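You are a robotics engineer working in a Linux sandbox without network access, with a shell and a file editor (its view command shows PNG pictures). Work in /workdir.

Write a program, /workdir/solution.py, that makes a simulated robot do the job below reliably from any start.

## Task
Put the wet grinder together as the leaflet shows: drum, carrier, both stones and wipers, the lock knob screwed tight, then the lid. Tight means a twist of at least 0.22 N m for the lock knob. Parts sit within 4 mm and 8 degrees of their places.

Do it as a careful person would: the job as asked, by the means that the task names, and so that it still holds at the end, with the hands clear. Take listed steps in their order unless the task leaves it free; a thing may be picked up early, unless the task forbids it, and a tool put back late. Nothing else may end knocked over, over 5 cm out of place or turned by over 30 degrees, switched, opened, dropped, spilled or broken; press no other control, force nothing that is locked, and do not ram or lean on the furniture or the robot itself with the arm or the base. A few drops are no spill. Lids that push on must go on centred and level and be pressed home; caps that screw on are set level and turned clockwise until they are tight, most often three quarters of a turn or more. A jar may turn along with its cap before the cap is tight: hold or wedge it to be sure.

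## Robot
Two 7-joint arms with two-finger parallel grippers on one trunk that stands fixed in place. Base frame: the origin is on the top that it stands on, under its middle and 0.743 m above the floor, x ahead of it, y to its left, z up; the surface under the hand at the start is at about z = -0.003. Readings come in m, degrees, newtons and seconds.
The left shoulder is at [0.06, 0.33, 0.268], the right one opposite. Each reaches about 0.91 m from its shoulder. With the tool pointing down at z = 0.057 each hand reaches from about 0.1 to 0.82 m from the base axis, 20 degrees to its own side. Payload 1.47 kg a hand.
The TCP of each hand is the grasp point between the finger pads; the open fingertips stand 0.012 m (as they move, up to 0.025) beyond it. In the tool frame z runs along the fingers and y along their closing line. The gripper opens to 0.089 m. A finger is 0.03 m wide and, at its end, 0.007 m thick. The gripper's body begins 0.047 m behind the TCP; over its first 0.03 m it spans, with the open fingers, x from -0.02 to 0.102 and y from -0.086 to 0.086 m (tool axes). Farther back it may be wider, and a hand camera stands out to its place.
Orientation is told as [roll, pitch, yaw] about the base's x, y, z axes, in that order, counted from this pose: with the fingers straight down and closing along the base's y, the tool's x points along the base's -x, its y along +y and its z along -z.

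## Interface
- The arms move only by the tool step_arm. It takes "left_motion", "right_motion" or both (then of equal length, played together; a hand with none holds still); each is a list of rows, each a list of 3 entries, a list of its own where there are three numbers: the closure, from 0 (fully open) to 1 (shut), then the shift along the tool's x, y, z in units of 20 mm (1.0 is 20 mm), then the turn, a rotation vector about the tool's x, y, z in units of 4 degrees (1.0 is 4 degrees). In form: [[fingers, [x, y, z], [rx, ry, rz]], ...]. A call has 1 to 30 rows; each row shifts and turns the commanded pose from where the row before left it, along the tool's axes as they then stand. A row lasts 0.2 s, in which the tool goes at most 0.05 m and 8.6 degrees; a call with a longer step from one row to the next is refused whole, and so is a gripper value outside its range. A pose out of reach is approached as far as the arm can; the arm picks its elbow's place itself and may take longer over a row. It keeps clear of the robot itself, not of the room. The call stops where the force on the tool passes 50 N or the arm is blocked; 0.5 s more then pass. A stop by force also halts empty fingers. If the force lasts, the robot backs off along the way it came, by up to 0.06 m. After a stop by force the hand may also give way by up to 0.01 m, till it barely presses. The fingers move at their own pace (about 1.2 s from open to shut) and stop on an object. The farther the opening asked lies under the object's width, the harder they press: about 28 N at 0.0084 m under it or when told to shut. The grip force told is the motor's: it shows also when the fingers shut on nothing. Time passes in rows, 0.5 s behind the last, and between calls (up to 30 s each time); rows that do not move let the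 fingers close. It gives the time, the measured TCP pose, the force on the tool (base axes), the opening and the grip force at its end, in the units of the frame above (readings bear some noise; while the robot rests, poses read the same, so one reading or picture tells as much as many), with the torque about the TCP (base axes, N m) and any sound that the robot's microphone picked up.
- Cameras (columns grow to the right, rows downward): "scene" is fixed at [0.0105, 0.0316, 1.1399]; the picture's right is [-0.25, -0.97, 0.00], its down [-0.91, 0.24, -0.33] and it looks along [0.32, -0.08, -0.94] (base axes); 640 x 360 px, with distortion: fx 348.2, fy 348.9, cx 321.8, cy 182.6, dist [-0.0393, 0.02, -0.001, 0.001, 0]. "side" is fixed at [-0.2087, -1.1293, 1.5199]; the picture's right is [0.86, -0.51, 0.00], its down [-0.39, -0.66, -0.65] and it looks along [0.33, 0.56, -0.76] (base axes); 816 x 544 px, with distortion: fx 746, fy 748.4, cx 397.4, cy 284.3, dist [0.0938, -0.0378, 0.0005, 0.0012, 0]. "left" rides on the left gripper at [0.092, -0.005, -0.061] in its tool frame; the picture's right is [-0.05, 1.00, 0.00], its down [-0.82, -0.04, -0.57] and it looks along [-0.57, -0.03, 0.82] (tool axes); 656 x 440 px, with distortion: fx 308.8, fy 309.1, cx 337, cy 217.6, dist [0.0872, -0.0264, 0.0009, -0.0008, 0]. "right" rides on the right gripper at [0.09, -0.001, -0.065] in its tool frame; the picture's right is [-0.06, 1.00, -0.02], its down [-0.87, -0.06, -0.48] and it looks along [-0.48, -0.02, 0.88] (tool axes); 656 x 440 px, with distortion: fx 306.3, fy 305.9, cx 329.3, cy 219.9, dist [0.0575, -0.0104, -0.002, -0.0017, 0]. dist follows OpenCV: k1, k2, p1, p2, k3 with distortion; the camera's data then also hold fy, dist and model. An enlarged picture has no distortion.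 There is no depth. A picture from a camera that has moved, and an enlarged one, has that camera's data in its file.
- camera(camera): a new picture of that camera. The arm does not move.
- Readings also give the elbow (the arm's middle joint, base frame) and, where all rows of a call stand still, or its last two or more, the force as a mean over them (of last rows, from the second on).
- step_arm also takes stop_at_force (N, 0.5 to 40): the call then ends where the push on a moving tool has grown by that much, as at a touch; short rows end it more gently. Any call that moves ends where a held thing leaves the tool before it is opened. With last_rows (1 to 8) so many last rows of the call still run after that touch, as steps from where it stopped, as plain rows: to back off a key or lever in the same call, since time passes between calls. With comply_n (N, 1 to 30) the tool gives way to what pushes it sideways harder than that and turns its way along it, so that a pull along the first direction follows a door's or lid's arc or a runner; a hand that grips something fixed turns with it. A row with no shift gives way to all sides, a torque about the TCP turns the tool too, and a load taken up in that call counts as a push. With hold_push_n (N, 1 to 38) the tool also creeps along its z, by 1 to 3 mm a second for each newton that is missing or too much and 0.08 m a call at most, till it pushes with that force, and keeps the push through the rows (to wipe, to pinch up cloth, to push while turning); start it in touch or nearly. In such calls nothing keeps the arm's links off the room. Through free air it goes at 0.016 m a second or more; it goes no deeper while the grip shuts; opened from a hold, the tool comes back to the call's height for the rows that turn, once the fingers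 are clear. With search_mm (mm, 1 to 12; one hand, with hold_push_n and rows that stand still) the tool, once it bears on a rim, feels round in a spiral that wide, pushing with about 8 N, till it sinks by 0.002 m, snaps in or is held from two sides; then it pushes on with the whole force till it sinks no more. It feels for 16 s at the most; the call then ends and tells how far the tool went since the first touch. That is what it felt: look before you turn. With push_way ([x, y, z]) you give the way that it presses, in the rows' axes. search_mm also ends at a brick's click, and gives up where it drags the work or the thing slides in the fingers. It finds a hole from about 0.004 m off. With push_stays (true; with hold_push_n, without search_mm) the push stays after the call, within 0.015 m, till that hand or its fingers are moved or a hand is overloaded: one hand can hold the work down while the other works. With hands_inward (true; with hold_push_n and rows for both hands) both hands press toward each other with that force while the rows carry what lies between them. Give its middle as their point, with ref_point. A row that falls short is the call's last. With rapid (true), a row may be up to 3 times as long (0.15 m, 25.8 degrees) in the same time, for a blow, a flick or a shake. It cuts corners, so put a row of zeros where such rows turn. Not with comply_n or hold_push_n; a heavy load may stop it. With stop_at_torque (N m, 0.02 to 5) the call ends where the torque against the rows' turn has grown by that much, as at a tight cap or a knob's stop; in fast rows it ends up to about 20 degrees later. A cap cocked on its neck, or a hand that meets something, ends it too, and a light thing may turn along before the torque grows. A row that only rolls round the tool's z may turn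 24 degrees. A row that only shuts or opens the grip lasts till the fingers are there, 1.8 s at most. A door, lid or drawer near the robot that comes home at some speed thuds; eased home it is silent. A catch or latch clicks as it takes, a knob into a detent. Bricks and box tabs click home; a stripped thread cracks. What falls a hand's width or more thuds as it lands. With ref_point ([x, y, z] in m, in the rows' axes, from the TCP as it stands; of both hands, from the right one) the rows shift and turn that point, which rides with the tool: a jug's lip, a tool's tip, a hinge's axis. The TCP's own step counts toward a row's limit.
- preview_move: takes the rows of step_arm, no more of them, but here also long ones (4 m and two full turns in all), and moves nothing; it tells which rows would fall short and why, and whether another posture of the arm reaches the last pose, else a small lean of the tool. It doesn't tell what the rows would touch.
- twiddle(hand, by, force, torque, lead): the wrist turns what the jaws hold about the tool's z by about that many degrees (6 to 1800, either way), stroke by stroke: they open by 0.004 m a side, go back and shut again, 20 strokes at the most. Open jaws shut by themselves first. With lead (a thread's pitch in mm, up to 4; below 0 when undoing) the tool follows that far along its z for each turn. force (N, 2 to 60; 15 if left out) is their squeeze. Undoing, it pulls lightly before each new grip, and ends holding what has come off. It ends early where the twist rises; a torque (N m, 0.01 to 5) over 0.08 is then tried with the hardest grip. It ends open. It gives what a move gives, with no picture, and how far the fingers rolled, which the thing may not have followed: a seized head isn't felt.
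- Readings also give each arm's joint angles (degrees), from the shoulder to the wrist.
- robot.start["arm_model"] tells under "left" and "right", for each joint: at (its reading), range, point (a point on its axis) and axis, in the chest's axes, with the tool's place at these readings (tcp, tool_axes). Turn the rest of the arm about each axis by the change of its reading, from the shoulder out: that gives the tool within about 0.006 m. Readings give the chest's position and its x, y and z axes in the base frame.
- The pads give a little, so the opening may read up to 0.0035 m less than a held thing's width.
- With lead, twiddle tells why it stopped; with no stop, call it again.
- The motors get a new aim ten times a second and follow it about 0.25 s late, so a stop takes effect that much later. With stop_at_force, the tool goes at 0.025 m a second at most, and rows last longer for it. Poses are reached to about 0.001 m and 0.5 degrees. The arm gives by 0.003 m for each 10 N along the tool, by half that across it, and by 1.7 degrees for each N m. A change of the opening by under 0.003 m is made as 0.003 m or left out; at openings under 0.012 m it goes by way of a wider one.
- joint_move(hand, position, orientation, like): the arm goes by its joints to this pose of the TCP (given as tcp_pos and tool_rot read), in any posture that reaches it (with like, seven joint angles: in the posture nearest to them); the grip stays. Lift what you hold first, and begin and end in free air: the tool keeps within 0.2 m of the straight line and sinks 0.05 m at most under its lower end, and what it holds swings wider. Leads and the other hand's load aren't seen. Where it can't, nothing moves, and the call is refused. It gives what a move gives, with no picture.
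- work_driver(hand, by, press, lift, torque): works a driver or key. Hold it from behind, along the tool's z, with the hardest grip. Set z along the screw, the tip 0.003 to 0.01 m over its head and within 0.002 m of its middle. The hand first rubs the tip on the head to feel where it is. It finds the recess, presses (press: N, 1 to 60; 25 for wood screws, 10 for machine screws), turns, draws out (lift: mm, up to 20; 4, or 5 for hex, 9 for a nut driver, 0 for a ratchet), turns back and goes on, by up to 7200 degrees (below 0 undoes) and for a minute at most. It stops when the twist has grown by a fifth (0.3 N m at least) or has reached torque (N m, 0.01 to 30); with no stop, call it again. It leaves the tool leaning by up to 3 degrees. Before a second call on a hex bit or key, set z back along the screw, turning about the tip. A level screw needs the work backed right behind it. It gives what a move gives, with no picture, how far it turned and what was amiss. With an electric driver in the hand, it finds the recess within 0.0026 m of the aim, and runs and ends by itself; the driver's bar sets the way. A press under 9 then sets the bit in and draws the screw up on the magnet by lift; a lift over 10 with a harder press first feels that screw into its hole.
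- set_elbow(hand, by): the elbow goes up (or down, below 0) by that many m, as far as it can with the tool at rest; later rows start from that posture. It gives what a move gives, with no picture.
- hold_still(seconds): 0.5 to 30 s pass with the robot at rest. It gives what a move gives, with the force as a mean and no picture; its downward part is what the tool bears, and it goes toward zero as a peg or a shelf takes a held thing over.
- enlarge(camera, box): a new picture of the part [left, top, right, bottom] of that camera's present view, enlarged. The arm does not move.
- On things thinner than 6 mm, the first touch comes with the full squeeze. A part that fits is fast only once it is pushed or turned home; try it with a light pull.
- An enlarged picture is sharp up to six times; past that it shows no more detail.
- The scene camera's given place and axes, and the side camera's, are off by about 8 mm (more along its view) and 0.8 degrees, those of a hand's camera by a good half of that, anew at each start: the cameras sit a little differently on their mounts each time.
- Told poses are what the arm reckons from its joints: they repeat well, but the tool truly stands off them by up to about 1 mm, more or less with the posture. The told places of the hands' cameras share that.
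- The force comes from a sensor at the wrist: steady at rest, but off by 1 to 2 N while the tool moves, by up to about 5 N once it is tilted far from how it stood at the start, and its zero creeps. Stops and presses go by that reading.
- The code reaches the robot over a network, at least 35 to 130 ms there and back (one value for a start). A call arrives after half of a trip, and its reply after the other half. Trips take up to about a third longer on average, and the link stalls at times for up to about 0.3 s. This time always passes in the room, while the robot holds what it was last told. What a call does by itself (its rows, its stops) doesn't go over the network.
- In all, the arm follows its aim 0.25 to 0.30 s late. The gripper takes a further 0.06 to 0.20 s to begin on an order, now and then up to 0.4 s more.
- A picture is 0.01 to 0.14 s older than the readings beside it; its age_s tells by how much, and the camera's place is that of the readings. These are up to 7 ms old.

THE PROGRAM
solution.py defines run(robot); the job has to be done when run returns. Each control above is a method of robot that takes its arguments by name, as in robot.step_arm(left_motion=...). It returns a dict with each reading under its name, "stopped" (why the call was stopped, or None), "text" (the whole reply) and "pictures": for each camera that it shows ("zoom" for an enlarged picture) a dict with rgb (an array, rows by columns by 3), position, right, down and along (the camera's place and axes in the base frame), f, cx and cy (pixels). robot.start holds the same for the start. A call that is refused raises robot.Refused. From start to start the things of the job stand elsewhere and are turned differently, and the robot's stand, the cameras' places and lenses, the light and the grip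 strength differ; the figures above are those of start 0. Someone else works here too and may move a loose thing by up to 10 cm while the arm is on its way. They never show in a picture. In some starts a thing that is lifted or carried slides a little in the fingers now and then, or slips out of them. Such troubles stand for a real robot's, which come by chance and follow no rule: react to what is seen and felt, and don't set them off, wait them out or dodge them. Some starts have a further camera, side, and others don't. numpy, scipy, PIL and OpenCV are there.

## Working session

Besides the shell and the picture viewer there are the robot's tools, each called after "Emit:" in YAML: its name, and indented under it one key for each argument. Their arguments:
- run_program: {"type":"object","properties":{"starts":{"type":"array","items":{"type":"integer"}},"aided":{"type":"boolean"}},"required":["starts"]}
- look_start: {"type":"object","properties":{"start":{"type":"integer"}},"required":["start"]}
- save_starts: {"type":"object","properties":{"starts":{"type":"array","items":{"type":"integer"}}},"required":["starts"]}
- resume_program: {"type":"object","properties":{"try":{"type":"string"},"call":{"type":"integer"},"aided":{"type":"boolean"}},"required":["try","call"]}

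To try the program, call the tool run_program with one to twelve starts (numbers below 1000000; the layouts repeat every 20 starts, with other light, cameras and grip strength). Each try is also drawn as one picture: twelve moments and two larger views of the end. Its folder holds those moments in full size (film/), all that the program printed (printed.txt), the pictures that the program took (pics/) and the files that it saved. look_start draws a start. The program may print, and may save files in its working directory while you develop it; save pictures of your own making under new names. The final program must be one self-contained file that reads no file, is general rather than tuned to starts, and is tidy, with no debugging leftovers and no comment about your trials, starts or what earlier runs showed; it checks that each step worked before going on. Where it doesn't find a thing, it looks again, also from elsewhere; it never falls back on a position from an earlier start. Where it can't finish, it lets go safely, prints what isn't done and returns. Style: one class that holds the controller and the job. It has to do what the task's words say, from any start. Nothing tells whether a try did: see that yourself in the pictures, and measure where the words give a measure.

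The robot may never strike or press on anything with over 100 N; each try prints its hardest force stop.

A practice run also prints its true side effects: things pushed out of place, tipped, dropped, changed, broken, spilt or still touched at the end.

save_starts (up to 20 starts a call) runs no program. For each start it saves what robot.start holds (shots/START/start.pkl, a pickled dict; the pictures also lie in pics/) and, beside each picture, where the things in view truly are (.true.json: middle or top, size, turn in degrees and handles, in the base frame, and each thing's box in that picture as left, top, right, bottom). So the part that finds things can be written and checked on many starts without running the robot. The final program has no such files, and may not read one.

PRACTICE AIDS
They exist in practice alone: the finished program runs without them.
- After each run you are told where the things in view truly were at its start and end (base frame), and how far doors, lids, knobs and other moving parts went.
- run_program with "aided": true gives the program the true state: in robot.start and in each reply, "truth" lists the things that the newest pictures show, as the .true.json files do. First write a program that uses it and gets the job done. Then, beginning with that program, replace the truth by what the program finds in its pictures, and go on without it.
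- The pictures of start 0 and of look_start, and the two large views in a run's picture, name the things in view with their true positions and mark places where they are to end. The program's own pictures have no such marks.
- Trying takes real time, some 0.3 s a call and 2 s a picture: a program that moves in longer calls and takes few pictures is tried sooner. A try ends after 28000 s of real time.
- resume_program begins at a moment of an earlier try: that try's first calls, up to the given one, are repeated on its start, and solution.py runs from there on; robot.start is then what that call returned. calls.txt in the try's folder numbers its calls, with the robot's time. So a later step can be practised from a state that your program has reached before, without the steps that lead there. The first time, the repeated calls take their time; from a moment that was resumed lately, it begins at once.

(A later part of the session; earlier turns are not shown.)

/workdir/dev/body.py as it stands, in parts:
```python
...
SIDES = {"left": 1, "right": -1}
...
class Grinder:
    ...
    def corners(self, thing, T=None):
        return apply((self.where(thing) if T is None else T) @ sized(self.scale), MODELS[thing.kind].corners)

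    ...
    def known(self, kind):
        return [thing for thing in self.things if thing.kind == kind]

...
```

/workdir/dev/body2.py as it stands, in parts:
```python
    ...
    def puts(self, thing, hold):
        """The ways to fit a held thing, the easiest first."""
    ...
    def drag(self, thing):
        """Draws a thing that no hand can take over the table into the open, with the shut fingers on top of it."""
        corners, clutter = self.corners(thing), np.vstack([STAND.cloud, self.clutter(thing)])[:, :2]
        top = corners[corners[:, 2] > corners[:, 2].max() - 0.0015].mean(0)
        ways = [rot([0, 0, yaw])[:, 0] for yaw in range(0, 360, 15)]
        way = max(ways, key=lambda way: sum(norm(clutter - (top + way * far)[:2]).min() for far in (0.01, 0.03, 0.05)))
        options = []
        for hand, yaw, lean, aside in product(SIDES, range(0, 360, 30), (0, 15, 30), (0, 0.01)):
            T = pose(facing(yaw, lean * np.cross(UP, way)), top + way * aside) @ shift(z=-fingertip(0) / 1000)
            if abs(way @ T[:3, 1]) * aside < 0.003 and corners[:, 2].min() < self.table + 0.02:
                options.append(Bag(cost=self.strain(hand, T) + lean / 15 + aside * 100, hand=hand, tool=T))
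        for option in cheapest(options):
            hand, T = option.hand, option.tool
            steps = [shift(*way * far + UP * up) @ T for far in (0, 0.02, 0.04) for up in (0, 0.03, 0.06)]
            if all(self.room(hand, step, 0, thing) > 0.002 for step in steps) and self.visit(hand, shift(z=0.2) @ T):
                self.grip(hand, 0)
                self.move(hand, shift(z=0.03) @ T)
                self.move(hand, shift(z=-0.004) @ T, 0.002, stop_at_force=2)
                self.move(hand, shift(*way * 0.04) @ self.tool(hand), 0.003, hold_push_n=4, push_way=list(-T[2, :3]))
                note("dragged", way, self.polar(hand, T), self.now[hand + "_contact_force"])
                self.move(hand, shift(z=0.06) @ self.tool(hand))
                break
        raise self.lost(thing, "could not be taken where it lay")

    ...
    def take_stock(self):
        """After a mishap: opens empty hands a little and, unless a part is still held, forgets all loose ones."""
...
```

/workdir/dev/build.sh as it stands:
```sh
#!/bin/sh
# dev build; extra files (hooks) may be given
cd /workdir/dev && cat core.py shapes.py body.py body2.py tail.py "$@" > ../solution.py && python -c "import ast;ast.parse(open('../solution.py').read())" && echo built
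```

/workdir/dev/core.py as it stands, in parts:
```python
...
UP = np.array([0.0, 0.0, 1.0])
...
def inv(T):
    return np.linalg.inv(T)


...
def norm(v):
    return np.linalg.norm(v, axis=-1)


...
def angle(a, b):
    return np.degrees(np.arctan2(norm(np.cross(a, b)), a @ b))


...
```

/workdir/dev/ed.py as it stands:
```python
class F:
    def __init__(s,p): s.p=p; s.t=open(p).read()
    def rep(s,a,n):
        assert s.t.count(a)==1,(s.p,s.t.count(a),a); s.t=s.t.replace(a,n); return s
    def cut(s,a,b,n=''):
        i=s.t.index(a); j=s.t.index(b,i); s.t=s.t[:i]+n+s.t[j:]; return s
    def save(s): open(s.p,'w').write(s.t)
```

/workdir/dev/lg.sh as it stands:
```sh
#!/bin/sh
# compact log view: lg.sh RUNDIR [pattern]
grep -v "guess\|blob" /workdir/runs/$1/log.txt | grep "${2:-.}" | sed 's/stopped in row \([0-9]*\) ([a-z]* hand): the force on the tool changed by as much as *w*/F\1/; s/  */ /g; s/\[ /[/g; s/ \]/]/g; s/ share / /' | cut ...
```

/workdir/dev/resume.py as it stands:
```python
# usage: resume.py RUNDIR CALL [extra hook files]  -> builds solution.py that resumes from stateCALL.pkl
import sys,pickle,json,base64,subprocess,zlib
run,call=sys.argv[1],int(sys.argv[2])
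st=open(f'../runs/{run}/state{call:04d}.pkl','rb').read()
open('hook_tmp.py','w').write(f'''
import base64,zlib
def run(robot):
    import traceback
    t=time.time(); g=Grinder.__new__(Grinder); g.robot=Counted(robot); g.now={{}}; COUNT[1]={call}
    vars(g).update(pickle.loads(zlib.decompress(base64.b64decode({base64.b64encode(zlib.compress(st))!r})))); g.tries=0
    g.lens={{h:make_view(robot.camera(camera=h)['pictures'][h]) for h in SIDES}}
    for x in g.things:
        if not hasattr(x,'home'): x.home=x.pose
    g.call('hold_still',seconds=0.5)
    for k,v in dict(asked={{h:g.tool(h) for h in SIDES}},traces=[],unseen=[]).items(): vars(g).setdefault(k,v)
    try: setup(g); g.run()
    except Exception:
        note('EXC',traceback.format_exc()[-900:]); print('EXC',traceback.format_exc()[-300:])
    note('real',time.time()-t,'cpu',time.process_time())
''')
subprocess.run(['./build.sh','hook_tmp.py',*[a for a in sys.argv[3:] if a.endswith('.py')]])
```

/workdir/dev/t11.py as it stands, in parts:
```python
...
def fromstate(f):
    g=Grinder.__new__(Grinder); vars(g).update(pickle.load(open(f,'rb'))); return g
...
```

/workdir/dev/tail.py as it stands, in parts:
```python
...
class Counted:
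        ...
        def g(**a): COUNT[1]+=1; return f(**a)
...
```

```bash
cd /workdir/dev && export OMP_NUM_THREADS=1; (timeout 570 python mc2.py carrier 30 4; ) > /tmp/a.txt 2>&1 & (timeout 300 python mc2.py lid 12 2; timeout 270 python mc2.py drum 12 2) > /tmp/b.txt 2>&1;  wait; cut -c1-230 /tmp/a.txt /tmp/b.txt
```

```text
038_start308 [ 349.88 -499.96   72.03] [371.05  81.67  72.03] ['r:rests:140', 'r:rests:140', 'r:rests:140', 'r:rests:140', 'r:rests:140', 'r:rests:140', 'r:rests:140', 'r:rests:140', 'r:rests:140', 'l:rests:140'] 122s
030_start211 [ 236.49 -226.37   79.71] [ 247.85 -176.05   79.71] ['l:rests:140', 'l:rests:140', 'l:rests:140', 'r:rests:140', 'r:rests:140', 'r:rests:140', 'r:rests:140', 'r:rests:140', 'r:rests:140', 'l:rests:140'] 73s
carrier {'loop': 2, 1: 7, 2: 18, 3: 3}
038_start304 [ 376.07 -179.55   41.9 ] [ 467.82 -472.97   41.9 ] ['drag', 'drag', 'drag', 'drag', 'drag', 'drag', 'drag', 'drag', 'drag', 'drag'] 55s
030_start201 [ 461.92 -179.67   39.54] [ 521.67 -510.05   39.54] ['drag', 'drag', 'drag', 'drag', 'drag', 'drag', 'drag', 'drag', 'drag', 'drag'] 40s
036_start232 [ 450.22 -421.67   43.87] [ 540.8  -759.74   43.87] ['drag', 'drag', 'drag', 'drag', 'drag', 'drag', 'drag', 'drag', 'drag', 'drag'] 37s
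030_start206 [ 290.28 -406.85   40.25] [ 549.34 -608.72   40.25] ['drag', 'drag', 'drag', 'drag', 'drag', 'drag', 'drag', 'drag', 'drag', 'drag'] 40s
038_start309 [ 323.11 -173.18   43.14] [ 565.16 -416.1    43.14] ['drag', 'drag', 'drag', 'drag', 'drag', 'drag', 'drag', 'drag', 'drag', 'drag'] 44s
036_start214 [ 523.68 -239.34   38.35] [ 692.72 -532.12   38.35] ['drag', 'drag', 'drag', 'drag', 'drag', 'drag', 'drag', 'drag', 'drag', 'drag'] 37s
038_start305 [ 489.96 -208.66   42.36] [ 673.   -490.7    42.36] ['drag', 'drag', 'drag', 'drag', 'drag', 'drag', 'drag', 'drag', 'drag', 'drag'] 37s
038_start300 [449.57 203.05  84.99] [659.42 461.53  84.99] ['drag', 'drag', 'drag', 'drag', 'drag', 'drag', 'drag', 'drag', 'drag', 'drag'] 28s
030_start206 [558.82 265.18  83.74] [671.07 441.48  83.74] ['drag', 'drag', 'drag', 'drag', 'drag', 'drag', 'none'] 10s
030_start207 [469.87 -23.02 112.  ] [612.92 275.4  112.  ] ['drag', 'drag', 'drag', 'drag', 'drag', 'drag', 'drag', 'drag', 'drag', 'drag'] 100s
038_start300 [431.27 209.92  84.99] [708.99 349.34  84.99] ['drag', 'drag', 'drag', 'drag', 'drag', 'drag', 'drag', 'drag', 'drag', 'none'] 24s
038_start303 [546.75 329.26  90.42] [676.18 373.32  90.42] ['drag', 'drag', 'drag', 'drag', 'none'] 10s
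038_start301 [517.8  327.86  86.93] [622.8  509.73  86.93] ['drag', 'drag', 'drag', 'drag', 'drag', 'drag', 'none'] 9s
drum {'none7': 2, 1: 6, 'none5': 1, 'none10': 1, 'loop': 2}
```

```bash
cd /workdir/dev && cat > p1.py <<'E'
from ed import F
F('body2.py').rep('''        options = []
        for hand, yaw, lean, aside in product(SIDES, range(0, 360, 30), (0, 15, 30), (0, 0.01)):
''','''        hemmed = corners[:, 2].min() < self.table + 0.02 and norm(clutter - top[:2]).min() < 0.15
        options = []
        for hand, yaw, lean, aside in product(SIDES, range(0, 360, 30), (0, 15, 30), (0, 0.01)):
''').rep('''            if abs(way @ T[:3, 1]) * aside < 0.003 and corners[:, 2].min() < self.table + 0.02:''','''            if hemmed and abs(way @ T[:3, 1]) * aside < 0.003:''').save()
E
python p1.py; ./build.sh
```

```text
built
```

Emit:
run_program:
  starts: [308,318,305,309,217]
  aided: true

```text
start 308: the program ran to its end; ended at 864 s after 328 calls; force stops 0; side effects: none; picture: runs/042_start308/film.png
truly, at the start (base frame, m): wet grinder base middle [0.497, -0.218, 0.088], turned -72.0 degrees; grinder drum middle [0.492, 0.061, 0.049], turned -74.0 degrees; roller carrier middle [0.374, -0.542, 0.035], turned -74.0 degrees; roller stone middle [0.21, 0.031, 0.028], turned -166.0 degrees; roller stone middle [0.231, -0.055, 0.028], turned -166.0 degrees; batter wiper middle [0.161, 0.162, 0.048], turned 100.0 degrees; batter wiper middle [0.167, 0.112, 0.048], turned 120.0 degrees; grinder lid middle [0.588, -0.538, 0.016], turned -66.0 degrees; lock knob middle [0.461, -0.655, 0.003], turned -55.0 degrees; roller holder middle [0.207, 0.043, 0.011], turned -76.0 degrees
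truly, at the end (base frame, m): wet grinder base middle [0.497, -0.218, 0.088], turned -72.0 degrees; grinder drum middle [0.439, -0.237, 0.128], turned 130.0 degrees; roller carrier middle [0.438, -0.238, 0.129], turned -73.0 degrees; roller stone middle [0.423, -0.193, 0.107], turned -72.0 degrees; roller stone middle [0.451, -0.284, 0.107], turned 107.0 degrees; batter wiper middle [0.377, -0.257, 0.132], turned -72.0 degrees; batter wiper middle [0.498, -0.218, 0.132], turned 107.0 degrees; grinder lid middle [0.439, -0.237, 0.205], turned 100.0 degrees; lock knob middle [0.438, -0.237, 0.185], turned -51.0 degrees
The grinder is assembled.

start 318: the program ran to its end; ended at 943 s after 381 calls; force stops 0; side effects: none; picture: runs/042_start318/film.png
truly, at the start (base frame, m): wet grinder base middle [0.345, 0.106, 0.091], turned -105.0 degrees; grinder drum middle [0.517, 0.29, 0.052], turned -98.0 degrees; roller carrier middle [0.22, -0.13, 0.037], turned -111.0 degrees; roller stone middle [0.299, 0.424, 0.03], turned 172.0 degrees; roller stone middle [0.287, 0.335, 0.031], turned -12.0 degrees; batter wiper middle [0.316, 0.551, 0.051], turned 82.0 degrees; batter wiper middle [0.307, 0.512, 0.051], turned 82.0 degrees; grinder lid middle [0.384, -0.268, 0.018], turned -114.0 degrees; lock knob middle [0.098, -0.209, 0.005], turned -142.0 degrees; roller holder middle [0.301, 0.437, 0.013], turned -98.0 degrees; wet grinder leaflet middle [0.605, -0.296, 0.122], turned -105.0 degrees
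truly, at the end (base frame, m): wet grinder base middle [0.345, 0.106, 0.091], turned -105.0 degrees; grinder drum middle [0.284, 0.123, 0.132], turned -38.0 degrees; roller carrier middle [0.284, 0.123, 0.133], turned 75.0 degrees; roller stone middle [0.271, 0.078, 0.111], turned 75.0 degrees; roller stone middle [0.297, 0.171, 0.111], turned -105.0 degrees; batter wiper middle [0.222, 0.14, 0.135], turned 74.0 degrees; batter wiper middle [0.346, 0.107, 0.135], turned 74.0 degrees; grinder lid middle [0.284, 0.124, 0.209], turned -38.0 degrees; lock knob middle [0.284, 0.123, 0.19], turned -177.0 degrees; roller holder middle [0.301, 0.437, 0.013], turned -98.0 degrees
The grinder is assembled.

start 305: the program ran to its end; ended at 1063 s after 419 calls; force stops 0; side effects: none; picture: runs/042_start305/film.png
truly, at the start (base frame, m): wet grinder base middle [0.442, 0.048, 0.088], turned -65.0 degrees; grinder drum middle [0.387, 0.36, 0.05], turned -61.0 degrees; roller carrier middle [0.322, -0.233, 0.037], turned -65.0 degrees; roller stone middle [0.204, 0.249, 0.031], turned -168.0 degrees; roller stone middle [0.229, 0.167, 0.031], turned -172.0 degrees; batter wiper middle [0.18, 0.365, 0.05], turned 102.0 degrees; batter wiper middle [0.185, 0.333, 0.05], turned 89.0 degrees; grinder lid middle [0.522, -0.202, 0.019], turned -86.0 degrees; lock knob middle [0.411, -0.334, 0.007], turned -72.0 degrees; roller holder middle [0.202, 0.26, 0.015], turned -78.0 degrees
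truly, at the end (base frame, m): wet grinder base middle [0.442, 0.048, 0.088], turned -65.0 degrees; grinder drum middle [0.387, 0.023, 0.125], turned -132.0 degrees; roller carrier middle [0.388, 0.024, 0.126], turned -65.0 degrees; roller stone middle [0.368, 0.065, 0.106], turned 115.0 degrees; roller stone middle [0.407, -0.018, 0.106], turned 115.0 degrees; batter wiper middle [0.334, -0.002, 0.129], turned -64.0 degrees; batter wiper middle [0.442, 0.049, 0.129], turned -65.0 degrees; grinder lid middle [0.388, 0.023, 0.198], turned 64.0 degrees; lock knob middle [0.388, 0.023, 0.179], turned -162.0 degrees
Trying again: the wiper is no longer where it was
Trying again: stopped in row 11 (right hand): the held thing left the tool; the commanded pose is now the measured one
The grinder is assembled.

start 309: the program ran to its end; ended at 955 s after 363 calls; force stops 0; side effects: none; picture: runs/042_start309/film.png
truly, at the start (base frame, m): wet grinder base middle [0.363, 0.052, 0.092], turned -115.0 degrees; grinder drum middle [0.55, 0.273, 0.051], turned -93.0 degrees; roller carrier middle [0.223, -0.173, 0.037], turned -104.0 degrees; roller stone middle [0.317, 0.364, 0.03], turned -174.0 degrees; roller stone middle [0.327, 0.273, 0.03], turned -174.0 degrees; batter wiper middle [0.289, 0.507, 0.051], turned 99.0 degrees; batter wiper middle [0.29, 0.459, 0.051], turned 94.0 degrees; grinder lid middle [0.402, -0.285, 0.017], turned -106.0 degrees; lock knob middle [0.207, -0.327, 0.004], turned -73.0 degrees; roller holder middle [0.316, 0.377, 0.012], turned -84.0 degrees; wet grinder leaflet middle [0.619, -0.406, 0.129], turned -106.0 degrees
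truly, at the end (base frame, m): wet grinder base middle [0.363, 0.052, 0.092], turned -115.0 degrees; grinder drum middle [0.305, 0.078, 0.133], turned 103.0 degrees; roller carrier middle [0.305, 0.08, 0.134], turned 66.0 degrees; roller stone middle [0.285, 0.034, 0.111], turned 66.0 degrees; roller stone middle [0.326, 0.125, 0.111], turned 66.0 degrees; batter wiper middle [0.365, 0.053, 0.136], turned 65.0 degrees; batter wiper middle [0.246, 0.107, 0.136], turned 66.0 degrees; grinder lid middle [0.306, 0.077, 0.211], turned -71.0 degrees; lock knob middle [0.305, 0.079, 0.192], turned -104.0 degrees; roller holder middle [0.316, 0.377, 0.012], turned -84.0 degrees
Trying again: the lid slipped out of the fingers
The grinder is assembled.

start 217: the program ran to its end; ended at 1684 s after 674 calls; force stops 0; side effects: none; picture: runs/042_start217/film.png
truly, at the start (base frame, m): wet grinder base middle [0.466, 0.095, 0.092], turned -114.0 degrees; grinder drum middle [0.566, 0.344, 0.052], turned -109.0 degrees; roller carrier middle [0.191, -0.121, 0.038], turned -101.0 degrees; roller stone middle [0.361, 0.431, 0.031], turned 165.0 degrees; roller stone middle [0.338, 0.344, 0.031], turned 165.0 degrees; batter wiper middle [0.394, 0.554, 0.052], turned 75.0 degrees; batter wiper middle [0.385, 0.519, 0.052], turned 69.0 degrees; grinder lid middle [0.419, -0.206, 0.019], turned -108.0 degrees; lock knob middle [0.129, -0.231, 0.006], turned -97.0 degrees; roller holder middle [0.364, 0.443, 0.014], turned -105.0 degrees; wet grinder leaflet middle [0.617, -0.321, 0.123], turned -103.0 degrees
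truly, at the end (base frame, m): wet grinder base middle [0.466, 0.095, 0.092], turned -114.0 degrees; grinder drum middle [0.409, 0.12, 0.132], turned 44.0 degrees; roller carrier middle [0.409, 0.12, 0.133], turned 65.0 degrees; roller stone middle [0.429, 0.163, 0.111], turned -115.0 degrees; roller stone middle [0.39, 0.078, 0.111], turned 65.0 degrees; batter wiper middle [0.35, 0.147, 0.136], turned 66.0 degrees; batter wiper middle [0.467, 0.094, 0.136], turned 66.0 degrees; grinder lid middle [0.409, 0.121, 0.21], turned -100.0 degrees; lock knob middle [0.409, 0.121, 0.19], turned -131.0 degrees; roller holder middle [0.364, 0.443, 0.014], turned -105.0 degrees
Trying again: the drum is no longer where it was
Trying again: the drum slipped out of the fingers
Trying again: stopped in row 13 (left hand): the held thing left the tool; the commanded pose is now the measured one
Trying again: stopped in row 7 (left hand): the held thing left the tool; the commanded pose is now the measured one
Trying again: the wiper did not go home
Trying again: the knob cannot be fitted as it is held
The grinder is assembled.
```

```bash
cd /workdir && dev/lg.sh 042_start318 "plan\|MISHAP\|unwound\|set down" 160 | tail -8; dev/lg.sh 042_start217 . 170 | sed -n '/install wiper try 1/,$p' | grep -v "descended\|grip \|lifted" | head -90; cd dev; cat > hook_ts.py <<'E'

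def setup(g): g.take_stock()
E
python resume.py 038_start308 455 hook_ts.py
```

```text
[242] plan wiper left puts 0.0083 14.2944 30.2944 [0.34 40.74 0.11 131.43 0. -0.]
[267] plan knob left rests 1.1587 33.2428 49.2428 [0.54 -85.7 0.03 303.93 -7.47 -5.02]
[279] set down knob None 0.16 [0.54 -85.7 0.03 303.93 -7.47 -5.02]
[284] unwound [-11.1, 0.0, 91.9, 103.5, 8.3, 72.0, 116.8]
[303] plan knob left rests 1.5113 33.2428 49.2428 [0.54 -85.42 0.03 303.97 -14.93 -10.06]
[315] set down knob -0.6722 0.4416 [0.35 -2.72 0.03 188.17 -2.56 17.82]
[329] plan knob left puts 0.3187 33.2428 49.2428 [0.34 -2.87 0.03 248.19 -0. -0.]
[357] plan lid right puts 0.2757 25.1537 41.1537 [0.33 10.93 0.05 168.2 0. -0.]
[381] == install wiper try 1 cpu 46
[383] plan wiper left puts 0.9115 14.287 22.287 [0.38 30.16 0.11 128.88 -0. -0.]
[386] v048 measure wiper 0.98 [-0.57 -0.33 0.04 0.05 0. -0.36]
[391] v049 hold wiper 0.99 [-0.22 0.08 0.63 0.23 -0.91 0.4]
[394] STOP in row 13 (left hand): the held thing left the tool; the commanded pose is now the measured one
[394] MISHAP stopped in row 13 (left hand): the held thing left the tool; the commanded 
[403] v050 found wiper 0.90 [393.03 553.97 97.04 3.61 75.52]
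[412] v051 found knob 0.94 [129.85 -232.12 -7.17 0.05 82.97]
[418] v052 found lid 0.89 [419.63 -206.53 -7.28 0.13 -1.41]
[425] v053 rejected wiper 0.36 [335.72 563.24 45.13 119.24 91.04]
[449] v054 found wiper 0.83 [511.97 303.15 1.34 86.54 147.14]
[449] == install wiper try 2 cpu 79
[451] plan wiper left puts 0.2369 14.287 30.287 [0.4 33.99 0.11 131.54 -2.95 -2.08]
[455] v055 measure wiper 0.96 [0.16 -0.12 0.63 0.57 0.55 -0.27]
[460] v056 hold wiper 1.00 [0.36 -0.06 0.26 -0.29 -2.22 0.39]
[464] v057 hold wiper 1.00 [-0.52 -0.3 0.22 0.1 -1.63 0.19]
[465] v058 measure carrier 0.81 [0.4 -0.34 0.52 -0.11 -0.55 -0.25]
[468] lowered wiper 0.0 None [0.06 0.24 0.67] [-0.3, -0.3, 0.2] [0.04, -0.05, 0.01]
[473] v059 measure wiper 1.00 [0.35 -0.51 0.41 0.17 -0.13 0.57]
[473] == install wiper try 1 cpu 81
[475] plan wiper left rests -6.6283 36.8805 52.8805 [0.45 -4.55 0.02 263.74 4.39 8.15]
[478] v060 measure wiper 0.91 [-0.18 0.09 -1.89 -0.69 -6.01 -0.71]
[483] v061 hold wiper 0.98 [-0.87 -0.05 1.16 -0.49 -0.95 0.13]
[485] set down wiper -15.6355 90.8962 [0.51 6. 0.02 264.22 0. 0.]
[486] SOUND thud
[486] STOP in row 7 (left hand): the held thing left the tool; the commanded pose is now the measured one
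[486] MISHAP stopped in row 7 (left hand): the held thing left the tool; the commanded p
[496] v062 found lid 0.90 [419.21 -206.5 -7.64 0.3 -1.48]
[505] v063 found knob 0.87 [129.83 -232.19 -6.97 0.57 22.99]
[514] v064 found wiper 0.79 [496.01 321.19 0.63 86.79 -34.94]
[514] == install wiper try 2 cpu 101
[516] plan wiper left puts 14.2827 36.8805 52.8805 [0.43 -1.23 0.03 35.61 -27.72 19.95]
[521] v065 measure wiper 0.90 [-0.42 -0.99 -1.75 1.68 -0.81 0.28]
[526] v066 hold wiper 0.82 [0.02 0.18 1.5 0.05 0.76 -0.29]
[531] v067 hold wiper 0.87 [-1.78 0.04 1.17 -0.76 0.95 0.83]
[532] v068 measure carrier 0.94 [-0.05 -1.2 0.52 -0.24 -0.32 -0.14]
[534] lowered wiper 0.034 F27[-0.83 -0.31 64.13] [0.7, 1.1, 1.5] [-0.12, 0.02, -0.08]
[539] v069 measure wiper 0.00 [0. 0. 0. 0. 0. -0.]
[539] MISHAP the wiper did not go home
[546] v070 found knob 0.82 [130.26 -232.05 -6.83 1.06 23.72]
[553] v071 found lid 0.90 [419.67 -206.56 -7.26 0.27 -1.56]
[560] v072 found wiper 0.93 [467.85 93.61 177.9 3.03 66.22]
[560] == install knob try 3 cpu 105
[568] plan knob right rests 2.5618 33.2257 49.2257 [0.13 56.99 0.03 206.73 -16.19 32.15]
[571] v073 measure knob 0.99 [-0.86 -1.04 0.62 -0.06 0.03 -1.27]
[576] v074 hold knob 1.00 [-0.31 0.04 -0.1 -0.02 0.21 0.27]
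[578] set down knob -0.9415 0.273 [0.26 57.88 0.03 180.9 -0.57 36.]
[589] v075 found knob 0.94 [192.17 -120.09 -8.04 0.91 -1.04]
[589] == install knob try 1 cpu 116
[592] plan knob left puts 0.1137 33.2257 49.2257 [0.47 -73.64 0.03 252.6 0. -0.]
[596] v076 measure knob 1.00 [-0.08 0.87 -0.02 0.01 0. 0.54]
[601] v077 hold knob 1.00 [-0.26 -0.22 0.23 -0.15 0.01 -0.09]
[605] v078 hold knob 0.99 [-0.32 -0.05 -0.26 -0.02 0.17 -0.19]
[606] v079 measure base 0.72 [-0.06 -0. 0. 0. -0. -0.]
[606] MISHAP the knob cannot be fitted as it is held
[607] == install knob try 2 cpu 117
[608] set down knob -1.1491 0.4679 [0.47 -73.65 0.03 196.08 0. 0.]
[620] v080 found knob 0.85 [193.62 -123.47 -7.32 0.92 2.52]
[620] == install knob try 3 cpu 118
[624] plan knob left puts 0.4775 33.2257 49.2257 [0.47 -73.58 0.03 316.11 0. -0.]
[628] v081 measure knob 0.99 [-0.71 1.18 0.03 -0.01 0. 0.46]
[633] v082 hold knob 1.00 [-0.15 -0.06 0.15 -0.02 -0.05 0.06]
[637] v083 hold knob 0.99 [0.24 -0.02 -0.32 -0.03 -0.18 0.06]
[638] v084 measure base 0.78 [0.04 0.21 0. -0. 0. 0.]
[641] lowered knob 0.0 F21[-0.23 -0.35 8.21] [-0.3, -0.6, 0.4] [0.09, -0.02, -0.01]
[642] twiddle 360.0 None [408.6 120.7 215.] -0.6966 49.2
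[643] twiddle 1060.0 None [408.5 121. 211.7] -0.6966 50.0
[644] twiddle 592.0 the twist at the wrist rose to the torque asked for [408.4 121.2 209.6] -0.6966 49.2
[649] v085 measure knob 1.00 [0.17 -0.01 1.55 -0. -0.01 -1.1]
[649] == install lid try 1 cpu 119
[652] plan lid right puts 0.5543 25.1408 41.1408 [0.38 18.94 0.05 189.5 0. 0.]
[655] v086 measure lid 0.90 [-0.86 0.05 -0.19 0.09 -0.26 0.01]
[660] v087 hold lid 0.83 [-0.34 -0.02 -0.09 0. 0.01 -0.01]
[664] v088 hold lid 0.69 [-0.07 -0.19 -0.15 0.05 0.02 -0.01]
[665] v089 measure drum 0.63 [-0.11 -1.15 0.99 -0.01 -0.02 0.]
[667] lowered lid 0.0 None [-0.18 0.18 1.26] [1.3, -1.4, 0.2] [0.18, 0.22, 0.0]
[672] v090 measure lid 0.92 [0.35 0.11 -1.28 0.18 -0.36 0.38]
[674] real 1572.2943 cpu 121.6351
built
```

Emit:
resume_program:
  try: "038_start308"
  call: 455

```text
start 308: the program ran to its end; ended at 1467 s after 122 calls; force stops 0; side effects: none; picture: runs/043_start308/film.png
truly, at the start (base frame, m): wet grinder base middle [0.497, -0.218, 0.088], turned -72.0 degrees; grinder drum middle [0.492, 0.061, 0.049], turned -74.0 degrees; roller carrier middle [0.374, -0.542, 0.035], turned -74.0 degrees; roller stone middle [0.21, 0.031, 0.028], turned -166.0 degrees; roller stone middle [0.231, -0.055, 0.028], turned -166.0 degrees; batter wiper middle [0.161, 0.162, 0.048], turned 100.0 degrees; batter wiper middle [0.167, 0.112, 0.048], turned 120.0 degrees; grinder lid middle [0.588, -0.538, 0.016], turned -66.0 degrees; lock knob middle [0.461, -0.655, 0.003], turned -55.0 degrees; roller holder middle [0.207, 0.043, 0.011], turned -76.0 degrees
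truly, at the end (base frame, m): wet grinder base middle [0.497, -0.218, 0.088], turned -72.0 degrees; grinder drum middle [0.437, -0.237, 0.128], turned -34.0 degrees; roller carrier middle [0.437, -0.238, 0.129], turned -73.0 degrees; roller stone middle [0.423, -0.192, 0.107], turned -72.0 degrees; roller stone middle [0.452, -0.287, 0.107], turned 107.0 degrees; batter wiper middle [0.377, -0.257, 0.132], turned -72.0 degrees; batter wiper middle [0.499, -0.218, 0.132], turned 107.0 degrees; grinder lid middle [0.438, -0.236, 0.205], turned 100.0 degrees; lock knob middle [0.438, -0.237, 0.185], turned 161.0 degrees
The grinder is assembled.
```

```bash
cd /workdir && dev/lg.sh 043_start308 "plan\|MISHAP\|unwound\|set down\|found\|lowered" 160; ls runs/042_start318/state* | tr '\n' ' '; sed -n 276,286p runs/042_start318/calls.txt
```

```text
[463] v000 found wiper 0.93 [360.76 -535.29 10.1 85.96 60.27]
[469] v001 found knob 0.91 [459.82 -654.62 -9.19 2.18 5.75]
[476] v002 found lid 0.90 [587.64 -537.67 -9.05 0.09 1.44]
[478] plan wiper right rests -2.8026 14.106 30.106 [0.37 -34.25 0.03 184.56 0.82 -13.94]
[489] set down wiper -7.0529 90.399 [0.35 -39.54 0.03 252.92 8.63 -29.22]
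[501] v005 found wiper 0.86 [332.73 -554.64 0.34 86. -39.01]
[503] plan wiper right puts 13.4971 36.4131 52.4131 [0.36 -38.84 0.02 245. 33.15 -3.63]
[520] lowered wiper 0.036 F29[0.47 0.76 61.] [0.7, -1.4, 1.8] [0.14, 0.05, -0.17]
[527] plan knob right puts 0.1445 32.8046 48.8046 [0.52 -39.07 0.02 284.81 0. 0.]
[542] lowered knob 0.0 F22[0.16 0.48 8.08] [-0.3, 0.2, 1.1] [0.01, -0.03, 0.03]
[552] plan lid right puts 0.6884 24.8221 40.8221 [0.57 -21.48 0.05 52.92 -0. 0.]
[569] lowered lid 0.0 None [0.34 -0.1 0.68] [0.6, -0.2, -0.4] [0.02, 0.12, 0.0]
runs/042_start318/state0119.pkl runs/042_start318/state0142.pkl runs/042_start318/state0166.pkl runs/042_start318/state0192.pkl runs/042_start318/state0218.pkl runs/042_start318/state0240.pkl runs/042_start318/state0263.pkl runs/042_start318/state0297.pkl runs/042_start318/state0327.pkl runs/042_start318/state0354.pkl 276 575.9 s step_arm
277 576.2 s preview_move
278 576.3 s preview_move
279 576.4 s preview_move
280 577.8 s step_arm
281 580.5 s step_arm
282 582.9 s step_arm
283 583.8 s set_elbow
284 586.6 s joint_move
285 589.8 s step_arm
286 593.6 s step_arm
```

```bash
cd /workdir/dev && ./lg.sh 042_start217 . 170 | sed -n '/\[589\]/,/\[608\]/p'; cat > t21.py <<'E'
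from off import *
from t11 import fromstate
g=fromstate('../runs/042_start217/state0607.pkl'); k=g.known('knob')[0]; print(k.hold.held*1000,k.hold.awkward, angle(k.hold.held[:3,2],-UP)); print(list(g.puts(k,k.hold)))
print((inv(k.hold.tool)@k.home)[:3,3]*1000)
E
python t21.py; grep -h "hold knob" ../runs/03[068]*/log.txt | awk '{print $7,$8,$9,$10,$11}' | sort | head -5
```

```text
[589] v075 found knob 0.94 [192.17 -120.09 -8.04 0.91 -1.04]
[589] == install knob try 1 cpu 116
[592] plan knob left puts 0.1137 33.2257 49.2257 [0.47 -73.64 0.03 252.6 0. -0.]
[596] v076 measure knob 1.00 [-0.08 0.87 -0.02 0.01 0. 0.54]
[598] descended None [1.31 -0.33 0.37] [58.9, 20.6, 14.3, 128.7, -10.0, 31.9, 80.3]
[600] grip 32.8 33.2257 27.6 [-0.5, 0.0, -0.1]
[601] v077 hold knob 1.00 [-0.26 -0.22 0.23 -0.15 0.01 -0.09]
[602] lifted 32.8 [-0.2, -0.7, 0.1] None
[605] v078 hold knob 0.99 [-0.32 -0.05 -0.26 -0.02 0.17 -0.19]
[606] v079 measure base 0.72 [-0.06 -0. 0. 0. -0. -0.]
[606] MISHAP the knob cannot be fitted as it is held
[607] == install knob try 2 cpu 117
[608] set down knob -1.1491 0.4679 [0.47 -73.65 0.03 196.08 0. 0.]
[[ 999.99   -4.76    0.35   -2.  ]
 [  -4.75 -999.96   -8.16    0.23]
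 [   0.38    8.16 -999.97   32.77]
 [   0.      0.      0.   1000.  ]] False 0.4679238167056648
[]
[ 0.    0.   33.08]
[ -3.19 0.25 -0.99 0.07
[ 0.02 -0. 0.18 -0.
[ 0.02 0.07 -0.29 0.05
[ 0.03 -0.22 -0.17 -0.15
[ 0.04 0.39 0.29 0.22
```

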